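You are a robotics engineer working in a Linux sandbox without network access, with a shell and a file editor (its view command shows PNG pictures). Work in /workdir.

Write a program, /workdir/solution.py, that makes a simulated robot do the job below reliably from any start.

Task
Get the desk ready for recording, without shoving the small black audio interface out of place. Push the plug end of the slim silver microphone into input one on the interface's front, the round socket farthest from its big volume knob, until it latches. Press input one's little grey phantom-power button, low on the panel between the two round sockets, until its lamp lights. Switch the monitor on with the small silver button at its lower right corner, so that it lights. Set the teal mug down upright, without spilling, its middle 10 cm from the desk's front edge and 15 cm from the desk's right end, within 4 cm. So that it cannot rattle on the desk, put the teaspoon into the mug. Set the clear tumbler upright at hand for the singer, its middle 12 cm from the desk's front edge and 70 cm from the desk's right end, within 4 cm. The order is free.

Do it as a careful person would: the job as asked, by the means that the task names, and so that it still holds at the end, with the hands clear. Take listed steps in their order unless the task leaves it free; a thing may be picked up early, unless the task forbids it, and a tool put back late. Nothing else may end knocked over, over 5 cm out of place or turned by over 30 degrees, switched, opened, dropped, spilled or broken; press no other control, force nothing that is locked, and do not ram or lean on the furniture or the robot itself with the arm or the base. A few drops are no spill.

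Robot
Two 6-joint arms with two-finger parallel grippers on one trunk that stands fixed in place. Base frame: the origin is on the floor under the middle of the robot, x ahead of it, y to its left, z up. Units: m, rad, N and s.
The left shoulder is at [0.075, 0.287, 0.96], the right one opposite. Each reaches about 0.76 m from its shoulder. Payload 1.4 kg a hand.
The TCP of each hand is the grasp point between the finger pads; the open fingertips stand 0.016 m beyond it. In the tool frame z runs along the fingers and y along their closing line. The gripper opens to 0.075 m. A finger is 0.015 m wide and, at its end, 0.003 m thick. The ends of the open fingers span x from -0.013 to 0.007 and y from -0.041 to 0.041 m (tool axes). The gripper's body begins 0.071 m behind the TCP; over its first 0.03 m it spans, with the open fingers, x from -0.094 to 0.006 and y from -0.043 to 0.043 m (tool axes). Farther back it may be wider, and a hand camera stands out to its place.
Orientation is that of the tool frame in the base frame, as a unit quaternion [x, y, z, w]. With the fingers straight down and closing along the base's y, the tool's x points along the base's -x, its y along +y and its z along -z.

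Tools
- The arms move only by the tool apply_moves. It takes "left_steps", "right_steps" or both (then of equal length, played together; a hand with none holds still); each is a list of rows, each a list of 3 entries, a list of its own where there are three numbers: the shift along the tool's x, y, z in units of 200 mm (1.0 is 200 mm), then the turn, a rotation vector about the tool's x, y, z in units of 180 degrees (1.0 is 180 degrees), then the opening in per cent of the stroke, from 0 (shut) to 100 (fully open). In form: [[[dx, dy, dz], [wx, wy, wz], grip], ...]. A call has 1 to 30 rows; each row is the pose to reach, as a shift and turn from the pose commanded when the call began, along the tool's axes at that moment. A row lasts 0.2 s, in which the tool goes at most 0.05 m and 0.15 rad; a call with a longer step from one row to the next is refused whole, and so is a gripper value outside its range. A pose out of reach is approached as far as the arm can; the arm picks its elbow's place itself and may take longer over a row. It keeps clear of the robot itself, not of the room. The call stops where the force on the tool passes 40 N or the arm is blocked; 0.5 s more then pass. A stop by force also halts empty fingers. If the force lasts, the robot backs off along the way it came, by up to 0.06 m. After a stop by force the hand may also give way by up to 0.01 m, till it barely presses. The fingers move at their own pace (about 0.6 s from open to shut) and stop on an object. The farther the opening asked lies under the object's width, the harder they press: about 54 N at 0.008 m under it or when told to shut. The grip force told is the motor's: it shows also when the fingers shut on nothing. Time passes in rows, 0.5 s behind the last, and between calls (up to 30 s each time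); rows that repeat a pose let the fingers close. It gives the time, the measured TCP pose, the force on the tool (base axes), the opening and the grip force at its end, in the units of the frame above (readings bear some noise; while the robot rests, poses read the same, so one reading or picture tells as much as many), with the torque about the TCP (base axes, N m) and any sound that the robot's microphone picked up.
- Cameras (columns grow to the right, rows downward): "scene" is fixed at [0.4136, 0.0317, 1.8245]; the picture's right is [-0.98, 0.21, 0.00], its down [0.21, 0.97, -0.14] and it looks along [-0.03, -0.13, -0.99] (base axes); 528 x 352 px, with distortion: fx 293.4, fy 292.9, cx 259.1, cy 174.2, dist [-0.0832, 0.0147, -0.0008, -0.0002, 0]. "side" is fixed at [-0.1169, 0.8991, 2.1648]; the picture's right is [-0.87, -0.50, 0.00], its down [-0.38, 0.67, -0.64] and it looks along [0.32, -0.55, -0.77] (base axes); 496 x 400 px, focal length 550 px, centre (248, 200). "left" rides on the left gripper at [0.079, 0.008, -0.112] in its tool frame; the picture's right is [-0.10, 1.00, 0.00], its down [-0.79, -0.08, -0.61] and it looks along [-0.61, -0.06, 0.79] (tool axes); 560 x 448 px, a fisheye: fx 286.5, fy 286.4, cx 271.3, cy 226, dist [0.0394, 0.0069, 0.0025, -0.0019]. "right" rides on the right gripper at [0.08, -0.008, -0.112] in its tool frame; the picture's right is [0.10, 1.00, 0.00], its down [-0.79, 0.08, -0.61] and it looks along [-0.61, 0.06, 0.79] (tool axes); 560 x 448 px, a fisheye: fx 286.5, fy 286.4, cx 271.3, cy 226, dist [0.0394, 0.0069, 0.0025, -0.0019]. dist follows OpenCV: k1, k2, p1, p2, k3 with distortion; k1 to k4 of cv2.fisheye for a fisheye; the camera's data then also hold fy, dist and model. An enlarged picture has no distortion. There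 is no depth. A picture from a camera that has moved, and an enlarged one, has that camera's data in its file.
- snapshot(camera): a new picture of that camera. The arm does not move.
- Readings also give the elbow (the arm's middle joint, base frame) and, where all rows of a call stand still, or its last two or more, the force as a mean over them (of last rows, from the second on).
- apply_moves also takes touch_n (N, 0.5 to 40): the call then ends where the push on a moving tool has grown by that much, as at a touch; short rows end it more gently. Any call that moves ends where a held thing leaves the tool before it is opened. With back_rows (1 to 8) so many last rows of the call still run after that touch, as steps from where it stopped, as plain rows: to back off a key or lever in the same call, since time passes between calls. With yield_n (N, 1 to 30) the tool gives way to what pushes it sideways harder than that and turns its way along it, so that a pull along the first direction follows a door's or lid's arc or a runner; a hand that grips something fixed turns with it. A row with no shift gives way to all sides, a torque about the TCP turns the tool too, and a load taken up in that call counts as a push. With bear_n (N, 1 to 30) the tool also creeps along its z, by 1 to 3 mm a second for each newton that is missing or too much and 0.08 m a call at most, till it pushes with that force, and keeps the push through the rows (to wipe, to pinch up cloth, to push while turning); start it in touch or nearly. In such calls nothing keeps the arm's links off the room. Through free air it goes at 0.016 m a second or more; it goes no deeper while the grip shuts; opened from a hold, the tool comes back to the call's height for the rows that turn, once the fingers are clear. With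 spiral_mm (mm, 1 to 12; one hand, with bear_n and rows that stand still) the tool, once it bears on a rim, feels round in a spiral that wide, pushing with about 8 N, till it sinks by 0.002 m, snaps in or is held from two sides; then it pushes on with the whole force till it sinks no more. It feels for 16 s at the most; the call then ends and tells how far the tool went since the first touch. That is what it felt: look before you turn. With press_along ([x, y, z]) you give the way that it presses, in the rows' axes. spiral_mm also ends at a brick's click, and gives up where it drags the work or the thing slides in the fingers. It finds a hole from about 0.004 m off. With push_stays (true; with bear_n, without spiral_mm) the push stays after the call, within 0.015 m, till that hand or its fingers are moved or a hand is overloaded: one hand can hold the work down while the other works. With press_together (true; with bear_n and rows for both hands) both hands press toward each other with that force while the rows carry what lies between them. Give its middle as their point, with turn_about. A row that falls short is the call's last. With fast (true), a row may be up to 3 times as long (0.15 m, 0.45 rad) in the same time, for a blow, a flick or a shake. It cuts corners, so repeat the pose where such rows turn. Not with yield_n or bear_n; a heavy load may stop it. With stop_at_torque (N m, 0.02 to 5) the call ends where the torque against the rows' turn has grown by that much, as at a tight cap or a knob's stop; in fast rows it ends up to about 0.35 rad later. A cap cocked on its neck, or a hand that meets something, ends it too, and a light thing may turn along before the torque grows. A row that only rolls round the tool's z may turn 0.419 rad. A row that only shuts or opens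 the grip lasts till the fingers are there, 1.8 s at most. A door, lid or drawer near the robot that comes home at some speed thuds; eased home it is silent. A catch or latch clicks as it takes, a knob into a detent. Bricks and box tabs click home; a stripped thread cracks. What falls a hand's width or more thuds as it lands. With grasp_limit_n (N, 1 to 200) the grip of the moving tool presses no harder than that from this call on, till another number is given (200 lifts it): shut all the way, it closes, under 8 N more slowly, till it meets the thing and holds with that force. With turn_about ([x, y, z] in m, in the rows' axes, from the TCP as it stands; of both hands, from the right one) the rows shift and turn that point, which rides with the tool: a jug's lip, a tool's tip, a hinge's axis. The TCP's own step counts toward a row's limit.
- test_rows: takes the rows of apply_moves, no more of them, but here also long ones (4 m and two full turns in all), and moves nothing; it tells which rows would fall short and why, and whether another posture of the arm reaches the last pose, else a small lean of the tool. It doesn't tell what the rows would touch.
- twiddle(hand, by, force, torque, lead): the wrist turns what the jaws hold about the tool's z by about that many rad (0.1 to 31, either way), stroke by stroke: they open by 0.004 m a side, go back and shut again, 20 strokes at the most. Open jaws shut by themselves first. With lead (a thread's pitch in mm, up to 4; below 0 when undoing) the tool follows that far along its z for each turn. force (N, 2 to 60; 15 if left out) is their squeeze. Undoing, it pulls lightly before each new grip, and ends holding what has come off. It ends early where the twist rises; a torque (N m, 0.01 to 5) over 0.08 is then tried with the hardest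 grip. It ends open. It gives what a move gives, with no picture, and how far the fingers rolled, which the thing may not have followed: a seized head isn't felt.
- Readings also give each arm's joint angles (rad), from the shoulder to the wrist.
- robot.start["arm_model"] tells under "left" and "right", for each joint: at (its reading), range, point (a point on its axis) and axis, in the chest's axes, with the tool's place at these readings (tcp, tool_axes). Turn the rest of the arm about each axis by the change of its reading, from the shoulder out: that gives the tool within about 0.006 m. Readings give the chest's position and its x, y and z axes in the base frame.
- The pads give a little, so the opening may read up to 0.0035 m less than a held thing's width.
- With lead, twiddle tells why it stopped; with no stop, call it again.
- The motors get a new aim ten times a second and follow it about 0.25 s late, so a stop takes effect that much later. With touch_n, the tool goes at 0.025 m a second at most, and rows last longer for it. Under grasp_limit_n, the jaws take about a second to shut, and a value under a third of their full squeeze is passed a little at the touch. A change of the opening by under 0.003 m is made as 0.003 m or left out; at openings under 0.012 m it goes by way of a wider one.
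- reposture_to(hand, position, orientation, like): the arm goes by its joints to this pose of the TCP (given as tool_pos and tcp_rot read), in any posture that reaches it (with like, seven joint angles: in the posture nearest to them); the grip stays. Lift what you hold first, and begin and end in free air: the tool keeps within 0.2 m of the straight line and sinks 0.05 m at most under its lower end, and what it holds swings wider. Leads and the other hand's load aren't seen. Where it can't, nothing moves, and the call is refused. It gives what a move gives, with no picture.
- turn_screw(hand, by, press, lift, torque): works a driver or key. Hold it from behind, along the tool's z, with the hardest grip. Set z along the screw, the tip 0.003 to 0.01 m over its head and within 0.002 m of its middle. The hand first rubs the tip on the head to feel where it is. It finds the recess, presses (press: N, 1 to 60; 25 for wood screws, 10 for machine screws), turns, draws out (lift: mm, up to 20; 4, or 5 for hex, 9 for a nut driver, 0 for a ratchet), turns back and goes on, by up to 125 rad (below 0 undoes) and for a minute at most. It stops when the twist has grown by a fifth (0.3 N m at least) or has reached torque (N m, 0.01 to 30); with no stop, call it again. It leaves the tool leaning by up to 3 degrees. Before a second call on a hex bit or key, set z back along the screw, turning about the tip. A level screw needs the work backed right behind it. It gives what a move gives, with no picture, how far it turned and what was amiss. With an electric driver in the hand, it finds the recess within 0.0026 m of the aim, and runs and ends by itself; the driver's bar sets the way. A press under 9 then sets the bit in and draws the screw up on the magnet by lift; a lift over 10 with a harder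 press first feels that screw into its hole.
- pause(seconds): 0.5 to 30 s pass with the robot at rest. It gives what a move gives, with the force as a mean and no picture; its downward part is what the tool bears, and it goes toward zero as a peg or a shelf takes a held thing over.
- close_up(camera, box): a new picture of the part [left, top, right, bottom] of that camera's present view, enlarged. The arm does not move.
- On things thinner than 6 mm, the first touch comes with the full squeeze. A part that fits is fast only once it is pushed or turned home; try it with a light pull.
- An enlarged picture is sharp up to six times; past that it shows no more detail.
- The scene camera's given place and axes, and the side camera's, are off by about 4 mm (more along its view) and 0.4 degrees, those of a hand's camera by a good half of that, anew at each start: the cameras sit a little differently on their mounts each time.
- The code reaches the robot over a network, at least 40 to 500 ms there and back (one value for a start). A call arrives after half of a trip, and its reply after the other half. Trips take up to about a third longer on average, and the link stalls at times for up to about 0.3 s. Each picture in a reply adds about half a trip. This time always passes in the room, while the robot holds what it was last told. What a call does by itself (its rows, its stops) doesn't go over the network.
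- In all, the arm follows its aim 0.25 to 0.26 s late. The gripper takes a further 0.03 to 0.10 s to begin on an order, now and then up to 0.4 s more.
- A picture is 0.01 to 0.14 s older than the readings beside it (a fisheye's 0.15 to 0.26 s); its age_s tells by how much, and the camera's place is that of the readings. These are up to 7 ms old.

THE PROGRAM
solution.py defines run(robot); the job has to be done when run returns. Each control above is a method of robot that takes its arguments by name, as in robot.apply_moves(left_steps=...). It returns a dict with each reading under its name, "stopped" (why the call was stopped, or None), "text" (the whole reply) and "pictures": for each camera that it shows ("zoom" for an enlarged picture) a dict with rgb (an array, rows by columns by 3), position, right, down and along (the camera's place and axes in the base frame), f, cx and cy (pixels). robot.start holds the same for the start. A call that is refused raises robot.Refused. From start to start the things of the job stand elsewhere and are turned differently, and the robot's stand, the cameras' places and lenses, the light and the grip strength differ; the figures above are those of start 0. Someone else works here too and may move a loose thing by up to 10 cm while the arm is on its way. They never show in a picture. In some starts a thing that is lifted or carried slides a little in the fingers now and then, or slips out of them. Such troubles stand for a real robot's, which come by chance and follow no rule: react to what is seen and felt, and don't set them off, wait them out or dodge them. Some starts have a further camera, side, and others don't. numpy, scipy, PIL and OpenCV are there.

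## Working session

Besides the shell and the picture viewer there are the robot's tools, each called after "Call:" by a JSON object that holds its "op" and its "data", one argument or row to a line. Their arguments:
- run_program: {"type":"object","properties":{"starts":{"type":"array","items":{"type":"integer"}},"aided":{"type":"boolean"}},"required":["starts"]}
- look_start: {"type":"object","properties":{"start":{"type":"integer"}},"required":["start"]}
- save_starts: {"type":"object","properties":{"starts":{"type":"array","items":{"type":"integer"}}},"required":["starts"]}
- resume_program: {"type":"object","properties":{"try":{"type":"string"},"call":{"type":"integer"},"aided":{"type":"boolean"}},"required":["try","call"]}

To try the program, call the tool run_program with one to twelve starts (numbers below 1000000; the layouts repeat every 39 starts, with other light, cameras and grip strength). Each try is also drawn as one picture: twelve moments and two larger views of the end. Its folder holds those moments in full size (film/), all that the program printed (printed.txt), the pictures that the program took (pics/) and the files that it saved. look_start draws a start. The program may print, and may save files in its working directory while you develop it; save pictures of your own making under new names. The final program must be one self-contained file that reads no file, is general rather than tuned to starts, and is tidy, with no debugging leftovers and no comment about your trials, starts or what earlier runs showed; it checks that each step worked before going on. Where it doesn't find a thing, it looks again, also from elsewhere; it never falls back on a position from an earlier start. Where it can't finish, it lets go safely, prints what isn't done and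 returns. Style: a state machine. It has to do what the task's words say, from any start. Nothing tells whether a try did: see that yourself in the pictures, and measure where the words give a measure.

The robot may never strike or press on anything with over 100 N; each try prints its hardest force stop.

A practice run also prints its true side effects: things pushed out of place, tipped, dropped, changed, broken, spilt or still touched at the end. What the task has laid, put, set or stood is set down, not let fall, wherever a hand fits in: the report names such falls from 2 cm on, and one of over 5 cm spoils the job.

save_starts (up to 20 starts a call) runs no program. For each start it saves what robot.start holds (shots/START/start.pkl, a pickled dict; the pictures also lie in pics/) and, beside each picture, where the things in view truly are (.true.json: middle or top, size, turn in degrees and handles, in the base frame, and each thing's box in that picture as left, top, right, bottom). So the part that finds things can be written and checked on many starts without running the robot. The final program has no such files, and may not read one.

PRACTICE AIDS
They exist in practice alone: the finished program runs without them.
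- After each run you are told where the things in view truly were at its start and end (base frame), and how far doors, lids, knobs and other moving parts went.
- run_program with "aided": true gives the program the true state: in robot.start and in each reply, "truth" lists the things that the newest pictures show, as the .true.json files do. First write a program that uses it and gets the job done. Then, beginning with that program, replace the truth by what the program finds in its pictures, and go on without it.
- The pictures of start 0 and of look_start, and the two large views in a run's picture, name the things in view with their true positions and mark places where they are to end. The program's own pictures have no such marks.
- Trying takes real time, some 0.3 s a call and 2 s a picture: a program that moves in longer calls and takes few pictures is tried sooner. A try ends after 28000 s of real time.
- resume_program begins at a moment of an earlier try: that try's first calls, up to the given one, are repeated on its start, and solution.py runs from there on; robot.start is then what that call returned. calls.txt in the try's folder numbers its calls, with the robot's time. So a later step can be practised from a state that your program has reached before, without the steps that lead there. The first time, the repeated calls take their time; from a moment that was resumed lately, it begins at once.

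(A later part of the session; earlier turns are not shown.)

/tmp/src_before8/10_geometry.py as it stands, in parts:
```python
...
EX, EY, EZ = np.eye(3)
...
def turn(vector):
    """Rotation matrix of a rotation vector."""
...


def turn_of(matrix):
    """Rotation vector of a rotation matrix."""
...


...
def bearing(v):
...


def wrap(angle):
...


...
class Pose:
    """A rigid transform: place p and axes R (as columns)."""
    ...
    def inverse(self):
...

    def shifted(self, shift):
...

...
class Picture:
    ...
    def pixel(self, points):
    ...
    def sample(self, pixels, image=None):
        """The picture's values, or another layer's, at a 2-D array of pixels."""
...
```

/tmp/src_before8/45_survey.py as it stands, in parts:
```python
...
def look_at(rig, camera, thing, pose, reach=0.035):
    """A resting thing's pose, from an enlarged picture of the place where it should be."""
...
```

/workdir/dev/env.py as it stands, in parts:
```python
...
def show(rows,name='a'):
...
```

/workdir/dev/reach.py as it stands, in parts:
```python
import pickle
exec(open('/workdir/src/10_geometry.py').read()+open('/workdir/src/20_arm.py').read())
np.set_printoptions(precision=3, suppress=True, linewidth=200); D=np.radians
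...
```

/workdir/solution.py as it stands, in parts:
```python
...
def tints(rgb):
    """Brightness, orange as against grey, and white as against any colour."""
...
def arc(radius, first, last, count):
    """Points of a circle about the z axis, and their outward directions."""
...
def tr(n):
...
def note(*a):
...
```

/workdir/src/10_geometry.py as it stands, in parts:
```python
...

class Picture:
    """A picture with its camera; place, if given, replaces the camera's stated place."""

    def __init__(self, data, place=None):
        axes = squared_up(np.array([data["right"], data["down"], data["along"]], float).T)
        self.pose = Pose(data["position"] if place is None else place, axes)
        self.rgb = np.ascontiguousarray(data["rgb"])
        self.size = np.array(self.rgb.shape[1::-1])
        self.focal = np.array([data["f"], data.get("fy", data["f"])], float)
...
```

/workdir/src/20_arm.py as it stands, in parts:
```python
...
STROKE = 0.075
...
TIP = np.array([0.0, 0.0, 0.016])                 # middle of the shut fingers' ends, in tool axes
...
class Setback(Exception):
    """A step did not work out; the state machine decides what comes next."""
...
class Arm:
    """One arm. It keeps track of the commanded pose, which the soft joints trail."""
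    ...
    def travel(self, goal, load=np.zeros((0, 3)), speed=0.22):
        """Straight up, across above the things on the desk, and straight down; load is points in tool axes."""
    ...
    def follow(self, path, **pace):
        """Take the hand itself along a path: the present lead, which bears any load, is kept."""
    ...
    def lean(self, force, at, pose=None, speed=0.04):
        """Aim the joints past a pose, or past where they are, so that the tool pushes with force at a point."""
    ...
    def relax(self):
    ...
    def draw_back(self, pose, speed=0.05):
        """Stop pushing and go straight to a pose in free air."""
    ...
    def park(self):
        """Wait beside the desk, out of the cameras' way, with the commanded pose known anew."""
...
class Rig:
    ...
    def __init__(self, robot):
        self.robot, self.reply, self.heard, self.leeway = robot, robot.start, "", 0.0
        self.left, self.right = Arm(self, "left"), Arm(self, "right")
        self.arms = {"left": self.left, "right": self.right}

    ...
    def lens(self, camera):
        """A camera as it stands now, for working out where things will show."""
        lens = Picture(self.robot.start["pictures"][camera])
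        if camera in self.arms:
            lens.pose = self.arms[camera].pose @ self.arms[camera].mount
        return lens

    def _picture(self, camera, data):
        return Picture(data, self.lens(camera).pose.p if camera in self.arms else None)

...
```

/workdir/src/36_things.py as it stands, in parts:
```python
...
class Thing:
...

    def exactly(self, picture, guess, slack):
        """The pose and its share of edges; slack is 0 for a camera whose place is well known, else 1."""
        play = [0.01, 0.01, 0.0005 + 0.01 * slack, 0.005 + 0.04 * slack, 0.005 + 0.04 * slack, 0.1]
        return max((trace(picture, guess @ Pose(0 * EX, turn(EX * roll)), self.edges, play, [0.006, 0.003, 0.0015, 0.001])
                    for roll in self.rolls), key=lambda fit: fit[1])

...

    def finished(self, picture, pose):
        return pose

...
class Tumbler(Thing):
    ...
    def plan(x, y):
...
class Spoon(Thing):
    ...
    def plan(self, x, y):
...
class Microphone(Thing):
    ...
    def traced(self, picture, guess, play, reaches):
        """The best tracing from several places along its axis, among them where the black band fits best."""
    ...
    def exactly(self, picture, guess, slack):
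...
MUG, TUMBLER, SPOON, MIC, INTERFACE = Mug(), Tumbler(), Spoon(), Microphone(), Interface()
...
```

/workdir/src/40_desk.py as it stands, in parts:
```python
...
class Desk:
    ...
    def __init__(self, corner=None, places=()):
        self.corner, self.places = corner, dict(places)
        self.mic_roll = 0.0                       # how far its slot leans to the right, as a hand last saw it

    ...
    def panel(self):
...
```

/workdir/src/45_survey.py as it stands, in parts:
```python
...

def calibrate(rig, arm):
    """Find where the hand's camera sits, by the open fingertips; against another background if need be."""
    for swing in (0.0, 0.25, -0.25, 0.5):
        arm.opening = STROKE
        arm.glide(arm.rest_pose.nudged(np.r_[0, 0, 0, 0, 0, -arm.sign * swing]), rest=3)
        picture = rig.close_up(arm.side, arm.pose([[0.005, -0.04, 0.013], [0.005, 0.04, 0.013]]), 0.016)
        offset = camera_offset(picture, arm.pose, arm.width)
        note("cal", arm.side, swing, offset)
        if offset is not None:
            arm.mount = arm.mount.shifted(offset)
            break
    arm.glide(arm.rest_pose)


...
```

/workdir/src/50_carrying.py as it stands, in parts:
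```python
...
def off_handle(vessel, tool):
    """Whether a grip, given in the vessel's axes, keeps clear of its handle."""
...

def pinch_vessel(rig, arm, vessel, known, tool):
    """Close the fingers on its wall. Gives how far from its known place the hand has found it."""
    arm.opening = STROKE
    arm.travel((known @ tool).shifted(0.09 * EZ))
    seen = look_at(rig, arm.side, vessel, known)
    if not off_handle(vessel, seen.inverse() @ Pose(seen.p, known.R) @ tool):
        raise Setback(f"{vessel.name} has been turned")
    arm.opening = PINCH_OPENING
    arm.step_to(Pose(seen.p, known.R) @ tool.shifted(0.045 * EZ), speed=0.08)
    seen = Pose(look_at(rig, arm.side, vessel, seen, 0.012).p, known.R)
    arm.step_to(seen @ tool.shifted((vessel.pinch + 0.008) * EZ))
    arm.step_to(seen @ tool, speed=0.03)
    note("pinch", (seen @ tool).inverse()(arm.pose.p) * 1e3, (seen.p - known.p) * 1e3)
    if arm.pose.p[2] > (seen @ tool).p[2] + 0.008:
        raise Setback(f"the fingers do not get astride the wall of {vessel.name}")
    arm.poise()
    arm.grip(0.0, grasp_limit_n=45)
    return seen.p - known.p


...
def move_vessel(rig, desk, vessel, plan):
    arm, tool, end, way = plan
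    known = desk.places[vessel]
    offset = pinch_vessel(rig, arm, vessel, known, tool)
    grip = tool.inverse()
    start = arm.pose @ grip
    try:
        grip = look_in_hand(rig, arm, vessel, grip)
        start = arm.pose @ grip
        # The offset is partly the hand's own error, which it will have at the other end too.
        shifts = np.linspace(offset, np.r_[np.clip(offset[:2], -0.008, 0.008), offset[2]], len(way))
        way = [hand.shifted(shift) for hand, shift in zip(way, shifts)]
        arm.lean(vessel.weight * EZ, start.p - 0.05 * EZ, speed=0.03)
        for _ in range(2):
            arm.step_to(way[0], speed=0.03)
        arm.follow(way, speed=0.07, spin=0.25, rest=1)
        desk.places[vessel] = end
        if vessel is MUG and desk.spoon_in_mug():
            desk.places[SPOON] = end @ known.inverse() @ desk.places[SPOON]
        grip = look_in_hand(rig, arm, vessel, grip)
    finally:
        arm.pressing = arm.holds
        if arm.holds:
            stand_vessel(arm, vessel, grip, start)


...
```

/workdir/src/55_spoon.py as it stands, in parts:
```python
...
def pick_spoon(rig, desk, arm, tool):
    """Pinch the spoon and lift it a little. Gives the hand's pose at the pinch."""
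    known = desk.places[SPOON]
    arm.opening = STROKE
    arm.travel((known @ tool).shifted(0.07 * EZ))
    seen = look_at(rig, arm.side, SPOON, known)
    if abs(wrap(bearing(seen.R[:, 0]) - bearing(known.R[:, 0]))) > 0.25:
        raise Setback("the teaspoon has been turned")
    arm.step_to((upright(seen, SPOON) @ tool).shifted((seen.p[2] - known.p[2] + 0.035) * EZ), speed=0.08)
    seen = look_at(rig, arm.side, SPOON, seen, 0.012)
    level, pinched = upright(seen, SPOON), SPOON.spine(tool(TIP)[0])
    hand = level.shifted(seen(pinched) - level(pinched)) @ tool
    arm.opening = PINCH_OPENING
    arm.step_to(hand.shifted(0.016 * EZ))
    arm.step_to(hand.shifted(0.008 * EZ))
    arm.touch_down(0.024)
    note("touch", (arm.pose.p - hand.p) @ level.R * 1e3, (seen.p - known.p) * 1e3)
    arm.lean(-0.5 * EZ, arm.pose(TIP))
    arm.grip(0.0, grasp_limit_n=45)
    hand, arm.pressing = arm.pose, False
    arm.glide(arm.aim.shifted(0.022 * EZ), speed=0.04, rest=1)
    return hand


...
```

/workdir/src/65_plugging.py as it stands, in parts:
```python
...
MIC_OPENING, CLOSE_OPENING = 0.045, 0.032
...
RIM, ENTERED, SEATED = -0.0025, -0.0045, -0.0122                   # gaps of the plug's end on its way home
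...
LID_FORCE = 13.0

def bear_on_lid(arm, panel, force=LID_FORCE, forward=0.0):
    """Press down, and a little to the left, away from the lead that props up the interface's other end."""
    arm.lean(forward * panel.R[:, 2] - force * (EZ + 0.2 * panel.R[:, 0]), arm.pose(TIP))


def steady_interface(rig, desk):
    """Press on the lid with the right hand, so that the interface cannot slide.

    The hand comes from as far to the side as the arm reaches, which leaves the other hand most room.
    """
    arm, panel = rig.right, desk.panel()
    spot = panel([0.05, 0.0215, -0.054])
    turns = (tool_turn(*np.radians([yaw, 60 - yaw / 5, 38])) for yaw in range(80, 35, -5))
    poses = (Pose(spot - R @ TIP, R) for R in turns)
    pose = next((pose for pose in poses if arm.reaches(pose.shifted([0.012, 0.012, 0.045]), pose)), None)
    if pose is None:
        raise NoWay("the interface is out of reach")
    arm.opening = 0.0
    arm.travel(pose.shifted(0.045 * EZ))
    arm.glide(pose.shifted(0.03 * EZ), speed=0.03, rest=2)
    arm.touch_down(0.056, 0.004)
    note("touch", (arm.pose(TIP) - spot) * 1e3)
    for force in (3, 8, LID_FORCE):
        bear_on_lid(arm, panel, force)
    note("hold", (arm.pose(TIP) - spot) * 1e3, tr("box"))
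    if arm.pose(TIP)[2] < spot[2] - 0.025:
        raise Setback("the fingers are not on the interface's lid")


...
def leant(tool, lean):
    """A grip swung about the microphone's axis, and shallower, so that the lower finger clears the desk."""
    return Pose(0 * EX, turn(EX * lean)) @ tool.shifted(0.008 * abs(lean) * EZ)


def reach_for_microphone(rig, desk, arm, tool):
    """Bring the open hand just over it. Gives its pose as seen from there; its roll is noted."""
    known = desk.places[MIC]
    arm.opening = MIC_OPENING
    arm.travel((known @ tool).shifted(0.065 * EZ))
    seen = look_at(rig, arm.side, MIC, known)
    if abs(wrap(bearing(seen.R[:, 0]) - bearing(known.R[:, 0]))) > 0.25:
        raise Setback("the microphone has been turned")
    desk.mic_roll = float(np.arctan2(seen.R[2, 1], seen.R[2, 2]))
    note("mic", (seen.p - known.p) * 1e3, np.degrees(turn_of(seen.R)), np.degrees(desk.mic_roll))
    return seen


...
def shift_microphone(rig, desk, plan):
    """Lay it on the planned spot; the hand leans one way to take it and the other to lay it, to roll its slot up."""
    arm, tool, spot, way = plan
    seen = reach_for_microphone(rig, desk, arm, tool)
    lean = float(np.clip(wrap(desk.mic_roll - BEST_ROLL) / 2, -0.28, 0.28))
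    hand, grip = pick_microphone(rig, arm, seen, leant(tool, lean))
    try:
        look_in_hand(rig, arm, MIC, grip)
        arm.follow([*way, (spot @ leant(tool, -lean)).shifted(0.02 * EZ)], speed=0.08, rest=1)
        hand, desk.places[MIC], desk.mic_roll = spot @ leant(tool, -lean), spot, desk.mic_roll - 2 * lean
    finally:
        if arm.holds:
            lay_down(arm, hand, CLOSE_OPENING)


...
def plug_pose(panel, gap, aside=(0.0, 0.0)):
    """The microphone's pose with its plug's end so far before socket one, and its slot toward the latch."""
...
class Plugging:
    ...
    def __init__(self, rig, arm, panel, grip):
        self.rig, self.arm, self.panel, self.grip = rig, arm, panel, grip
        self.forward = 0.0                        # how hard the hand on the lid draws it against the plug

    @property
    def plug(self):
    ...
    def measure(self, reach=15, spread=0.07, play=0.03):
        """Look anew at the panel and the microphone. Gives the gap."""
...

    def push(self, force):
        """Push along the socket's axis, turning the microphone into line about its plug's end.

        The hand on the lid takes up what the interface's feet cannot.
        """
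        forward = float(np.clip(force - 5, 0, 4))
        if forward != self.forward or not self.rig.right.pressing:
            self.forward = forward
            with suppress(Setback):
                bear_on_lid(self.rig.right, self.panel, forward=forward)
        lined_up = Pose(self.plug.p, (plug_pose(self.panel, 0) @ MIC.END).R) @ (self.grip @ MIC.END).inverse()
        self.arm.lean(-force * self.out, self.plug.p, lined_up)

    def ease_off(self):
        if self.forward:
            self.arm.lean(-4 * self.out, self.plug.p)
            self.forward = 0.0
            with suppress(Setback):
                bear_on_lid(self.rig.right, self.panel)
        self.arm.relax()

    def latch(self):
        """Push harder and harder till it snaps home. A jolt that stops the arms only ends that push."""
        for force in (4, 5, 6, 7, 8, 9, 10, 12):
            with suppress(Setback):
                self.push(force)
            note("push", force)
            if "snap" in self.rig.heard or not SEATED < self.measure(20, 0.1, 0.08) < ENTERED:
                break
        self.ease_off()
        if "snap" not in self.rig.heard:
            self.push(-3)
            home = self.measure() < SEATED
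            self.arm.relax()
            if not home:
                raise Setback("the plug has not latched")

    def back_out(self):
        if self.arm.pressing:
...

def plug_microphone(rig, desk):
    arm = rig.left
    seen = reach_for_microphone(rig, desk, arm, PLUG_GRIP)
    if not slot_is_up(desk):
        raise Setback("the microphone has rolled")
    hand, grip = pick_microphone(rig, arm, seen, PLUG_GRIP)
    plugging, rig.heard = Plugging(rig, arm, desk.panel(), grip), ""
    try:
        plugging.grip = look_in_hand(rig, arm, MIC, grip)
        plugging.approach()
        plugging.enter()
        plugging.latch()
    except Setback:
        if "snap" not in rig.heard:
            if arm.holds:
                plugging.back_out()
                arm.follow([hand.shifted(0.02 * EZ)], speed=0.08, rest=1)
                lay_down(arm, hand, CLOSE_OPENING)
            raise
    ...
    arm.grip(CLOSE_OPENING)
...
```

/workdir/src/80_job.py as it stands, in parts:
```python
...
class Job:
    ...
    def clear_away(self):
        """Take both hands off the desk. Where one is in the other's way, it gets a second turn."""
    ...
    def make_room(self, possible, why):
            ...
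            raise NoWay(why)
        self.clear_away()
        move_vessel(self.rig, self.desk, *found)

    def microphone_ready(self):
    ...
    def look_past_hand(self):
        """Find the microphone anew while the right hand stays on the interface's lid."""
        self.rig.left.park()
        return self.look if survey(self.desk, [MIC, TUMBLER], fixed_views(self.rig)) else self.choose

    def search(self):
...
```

```bash
cd /workdir; cat > /tmp/ed.py <<'E'
def sub(f,a,b,n=1):
    f='/workdir/src/'+f; s=open(f).read(); assert s.count(a)==n,(f,a,s.count(a)); open(f,'w').write(s.replace(a,b))
def between(f,a,b,new):
    f='/workdir/src/'+f; s=open(f).read(); i=s.index(a); j=s.index(b,i) if b else len(s); open(f,'w').write(s[:i]+new+s[j:])
E
python3 - <<'E'
exec(open('/tmp/ed.py').read())
between('36_things.py','''    def finished(self, picture, pose):
        """Rolled so''','''    def exactly(self, picture, guess, slack):
        play = [0.01, 0.01, 0.0005 + 0.01 * slack, 0.2,''','''    def slot(self, picture, pose, least_contrast):
        """How far the slot shows rolled from where a pose has it; None if it does not show."""
        near = bearing(self.END.inverse()(pose.inverse()(picture.pose.p)))
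        ring = arc(0.010, near - 1.35, near + 1.35, 55)[0]
        heights = np.array([0.0195, 0.0225, 0.0285, 0.0305])
        shades = tints(picture.sample(picture.pixel((pose @ self.END)(ring + heights[:, None, None] * EZ))))[..., 0]
        darker = np.convolve(shades[2:].mean(0) - shades[:2].mean(0), np.ones(11) / 11, "same")
        return -bearing(ring[darker.argmax()]) if darker.max() > least_contrast else None

    def finished(self, picture, pose):
        """Rolled as its slot shows; a slot that does not show lies underneath."""
        roll = self.slot(picture, pose, 0.2)
        return pose @ rolled(np.pi - roll_of(pose) if roll is None else roll)

    def held(self, picture, guess):
        play, reaches = [0.006, 0.002, 0.004, 0.04, 0.05, 0.02], [0.005, 0.003, 0.0015, 0.001, 0.001]
        pose, share = self.traced(picture, guess, play, reaches)
        roll = self.slot(picture, pose, 0.45) or 0.0
        return self.traced(picture, pose @ rolled(roll), play, reaches) if abs(roll) > 0.1 else (pose, share)

''')
sub('36_things.py','guess @ Pose(0 * EX, turn(EX * roll))','guess @ rolled(roll)')
sub('10_geometry.py','''class Picture:''','''def rolled(angle):
    """A turn about the x axis, as a pose."""
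    return Pose(np.zeros(3), turn(EX * angle))


def roll_of(pose):
    return float(np.arctan2(pose.R[2, 1], pose.R[2, 2]))


class Picture:''')
f='20_arm.py'
sub(f,'''        self.left, self.right = Arm(self, "left"), Arm(self, "right")
''','''        self.scene_error = np.zeros(3)      # of the scene camera's stated place, as the hands find it
        self.left, self.right = Arm(self, "left"), Arm(self, "right")
''')
sub(f,'''            lens.pose = self.arms[camera].pose @ self.arms[camera].mount
        return lens
''','''            lens.pose = self.arms[camera].pose @ self.arms[camera].mount
        elif camera == "scene":
            lens.pose = lens.pose.shifted(self.scene_error)
        return lens
''')
sub(f,'''self.lens(camera).pose.p if camera in self.arms else None)''','''self.lens(camera).pose.p)''')
sub('40_desk.py','''        self.mic_roll = 0.0 ''','''        self.offset = np.zeros(3)                 # from a thing's known place to where a hand has just found it
        self.mic_roll = 0.0 ''')
sub('45_survey.py','''def calibrate(rig, arm):''','''def look_from_hand(rig, desk, arm, thing):
    """The pose of the thing that a hand has come to take. One that is not as it was seen needs a new plan."""
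    known = desk.places[thing]
    seen = look_at(rig, arm.side, thing, known)
    if len(thing.yaws) > 1 and abs(wrap(bearing(seen.R[:, 0]) - bearing(known.R[:, 0]))) > 0.25:
        raise Setback(f"{thing.name} has been turned")
    desk.offset = np.r_[np.clip((seen.p - known.p)[:2], -0.02, 0.02), 0.0]
    return seen


def realign(rig, desk):
    """Draw all known places, and the scene camera with them, halfway to where a hand last found a thing."""
    shift, desk.offset = desk.offset / 2, np.zeros(3)
    if shift.any():
        rig.scene_error = np.clip(rig.scene_error + shift, -0.025, 0.025)
        desk.corner = desk.corner.shifted(shift)
        desk.places = {thing: pose.shifted(shift) for thing, pose in desk.places.items()}


def calibrate(rig, arm):''')
sub('45_survey.py','''        rig.scene_error = np.clip(rig.scene_error + shift, -0.025, 0.025)
''','''        rig.scene_error = rig.scene_error + shift
        note("realign", rig.scene_error * 1e3)
''')
f='50_carrying.py'
between(f,'def pinch_vessel','''    if not off_handle(vessel, seen.inverse()''','''def pinch_vessel(rig, desk, arm, vessel, tool):
    """Close the fingers on its wall. Gives how far from its known place the hand has found it."""
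    known = desk.places[vessel]
    arm.opening = STROKE
    arm.travel((known @ tool).shifted(0.09 * EZ))
    seen = look_from_hand(rig, desk, arm, vessel)
''')
sub(f,'pinch_vessel(rig, arm, vessel, known, tool)','pinch_vessel(rig, desk, arm, vessel, tool)')
sub(f,'''        # The offset is partly the hand's own error, which it will have at the other end too.
        shifts = np.linspace(offset, np.r_[np.clip(offset[:2], -0.008, 0.008), offset[2]], len(way))
''','''        # Most of the offset is the error of the camera and the arm, which holds at the other end too.
        shifts = np.linspace(offset, 0.75 * desk.offset + offset[2] * EZ, len(way))
''')
f='55_spoon.py'
sub(f,'''    seen = look_at(rig, arm.side, SPOON, known)
    if abs(wrap(bearing(seen.R[:, 0]) - bearing(known.R[:, 0]))) > 0.25:
        raise Setback("the teaspoon has been turned")
''','''    seen = look_from_hand(rig, desk, arm, SPOON)
''')
f='65_plugging.py'
between(f,'''    known = desk.places[MIC]
    arm.opening = MIC_OPENING''','''    return seen
''','''    arm.opening = MIC_OPENING
    arm.travel((desk.places[MIC] @ tool).shifted(0.065 * EZ))
    seen = look_from_hand(rig, desk, arm, MIC)
    desk.mic_roll = roll_of(seen)
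    note("mic", (seen.p - desk.places[MIC].p) * 1e3, np.degrees(turn_of(seen.R)))
''')
sub(f,'Pose(0 * EX, turn(EX * lean)) @','rolled(lean) @')
sub(f,'''        arm.follow([*way, (spot @ leant(tool, -lean)).shifted(0.02 * EZ)], speed=0.08, rest=1)
        hand, desk.places[MIC], desk.mic_roll = spot @ leant(tool, -lean), spot, desk.mic_roll - 2 * lean
''','''        end = spot.shifted(desk.offset) @ leant(tool, -lean)
        arm.follow([*(pose.shifted(desk.offset) for pose in way), end.shifted(0.02 * EZ)], speed=0.08, rest=1)
        hand, desk.places[MIC], desk.mic_roll = end, spot, desk.mic_roll - 2 * lean
''')
between(f,'def bear_on_lid','def steady_interface','''def bear_on_lid(arm, panel, force=LID_FORCE):
    """Press down, and a little to the left, away from the lead that props up the interface's other end."""
    arm.lean(-force * (EZ + 0.13 * panel.R[:, 0]), arm.pose(TIP))


''')
sub(f,'spot = panel([0.05, 0.0215, -0.054])','spot = panel([0.05, 0.0215, -0.058])')
sub(f,'for force in (3, 8, LID_FORCE):','for force in (3, LID_FORCE):')
sub(f,'''        self.forward = 0.0                        # how hard the hand on the lid draws it against the plug
''','')
between(f,'''    def push(self, force):''','''def plug_microphone''','''    def push(self, force):
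        """Push along the socket's axis, turning the microphone into line about its plug's end."""
        if not self.rig.right.pressing:
            bear_on_lid(self.rig.right, self.panel)
        lined_up = Pose(self.plug.p, (plug_pose(self.panel, 0) @ MIC.END).R) @ (self.grip @ MIC.END).inverse()
        self.arm.lean(-force * self.out, self.plug.p, lined_up)

    def latch(self):
        """Push harder and harder till it snaps home, unless the interface gives way.

        A jolt that stops the arms only ends that push.
        """
        start = self.panel.p
        for force in (4, 5, 6, 7, 8, 9, 10, 12):
            with suppress(Setback):
                self.push(force)
            note("push", force)
            if "snap" in self.rig.heard or not SEATED < self.measure(20, 0.1, 0.08) < ENTERED:
                break
            note("slid", (start - self.panel.p) @ self.out * 1e3)
            if (start - self.panel.p) @ self.out > 0.014:
                break
        self.arm.relax()
        if "snap" not in self.rig.heard:
            self.push(-3)
            home = self.measure() < SEATED
            self.arm.relax()
            if not home:
                raise Setback("the plug has not latched")

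    def back_out(self):
        if self.arm.pressing:
            self.arm.relax()
        if self.gap < 0.01:
            self.arm.draw_back(self.arm.pose.shifted((0.025 - self.gap) * self.out), speed=0.03)


''')
f='80_job.py'
sub(f,'''        self.clear_away()
        things = [''','''        self.clear_away()
        realign(self.rig, desk)
        things = [''')
sub(f,'''        self.rig.left.park()
        return self.look if survey''','''        self.rig.left.park()
        realign(self.rig, self.desk)
        return self.look if survey''')
E
grep -n 'yaws = \|yaws$' src/36_things.py | cut -c1-150; grep -n 'place is None' src/*.py
cat > tools/final.py <<'E'
"""Builds the final solution.py from src/, without the debugging notes."""
import glob,re,ast,py_compile
text=''.join(open(f).read() for f in sorted(glob.glob('/workdir/src/*.py')))
text=''.join(l for l in text.splitlines(True) if not re.match(r'\s*note\(',l))
head=open('/workdir/dev/head.txt').read()
open('/workdir/solution.py','w').write(head+text)
ast.parse(text); assert 'note(' not in text and 'tr(' not in re.sub(r'\w+tr\(','',text)
print(len(text.splitlines()),'lines; longest',max(map(len,text.splitlines())))
E
cat > dev/head.txt <<'E'
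"""Gets the desk ready for recording.

A state machine (Job) looks at the desk, chooses a part of the job that is not done, plans it from what it
has seen, does it by sight and touch, and looks again. A step that does not work out raises Setback; the
machine then puts down whatever is held and looks anew.
"""
E
python3 tools/final.py; tools/mk.sh dev/main.py; python3 dev/p3.py "(0,0)" 9 10 11 0
```

```text
81:    name, level, radius, yaws = "the mug", 0.095, 40, (0.0,)
109:        yaws = np.radians(np.arange(0, 360, 4))
144:    name, level, radius, yaws = "the tumbler", 0.092, 40, (0.0,)
164:    name, level, radius, yaws = "the teaspoon", 0.007, 72, np.radians(np.arange(0, 360, 4))
191:    name, level, radius, yaws = "the microphone", 0.010, 82, np.radians(np.arange(0, 360, 4))
257:    name, level, radius, yaws = "the interface", 0.050, 130, np.radians(np.arange(-45, 46, 1.5))
src/10_geometry.py:104:        self.pose = Pose(data["position"] if place is None else place, axes)
2224 lines; longest 129
9 turn shift y80 1s | 10 turn roomtum shift y80 4s | 11 turn y50 mon0.66 1s | 0 turn y80 1s | 
```

```bash
cd /workdir; ls; wc -l src/*.py solution.py; cat tools/mk.sh; cat tools/final.py; cat tools/n.sh; ls runs 2>/dev/null | tail -5
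```

```text
__pycache__
dev
pics
runs
shots
solution.py
src
start0
tools
view
   154 src/10_geometry.py
   374 src/20_arm.py
   188 src/30_faces.py
    37 src/32_fingers.py
    80 src/34_outlines.py
   314 src/36_things.py
    72 src/40_desk.py
   139 src/45_survey.py
   164 src/50_carrying.py
   151 src/55_spoon.py
   117 src/60_buttons.py
   247 src/65_plugging.py
   214 src/80_job.py
     4 src/90_run.py
  2313 solution.py
  4568 total
#!/bin/bash
# mk.sh dev/eN.py : builds an exploration solution.py
cd /workdir; cat src/[1-8]*.py dev/logger.py "$@" > solution.py; python3 -m py_compile solution.py
"""Builds the final solution.py from src/, without the debugging notes."""
import glob,re,ast,py_compile
text=''.join(open(f).read() for f in sorted(glob.glob('/workdir/src/*.py')))
text=''.join(l for l in text.splitlines(True) if not re.match(r'\s*note\(',l))
head=open('/workdir/dev/head.txt').read()
open('/workdir/solution.py','w').write(head+text)
ast.parse(text); assert 'note(' not in text and 'tr(' not in re.sub(r'\w+tr\(','',text)
print(len(text.splitlines()),'lines; longest',max(map(len,text.splitlines())))
#!/bin/bash
# n.sh RUN [grep-pattern]
grep -v '^ *[~^]' /workdir/runs/$1/notes.txt | grep -v ' find \| cal \| survey scene' | cut -c1-${W:-170}
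035_start9
036_start1
036_start10
036_start11
036_start9
```

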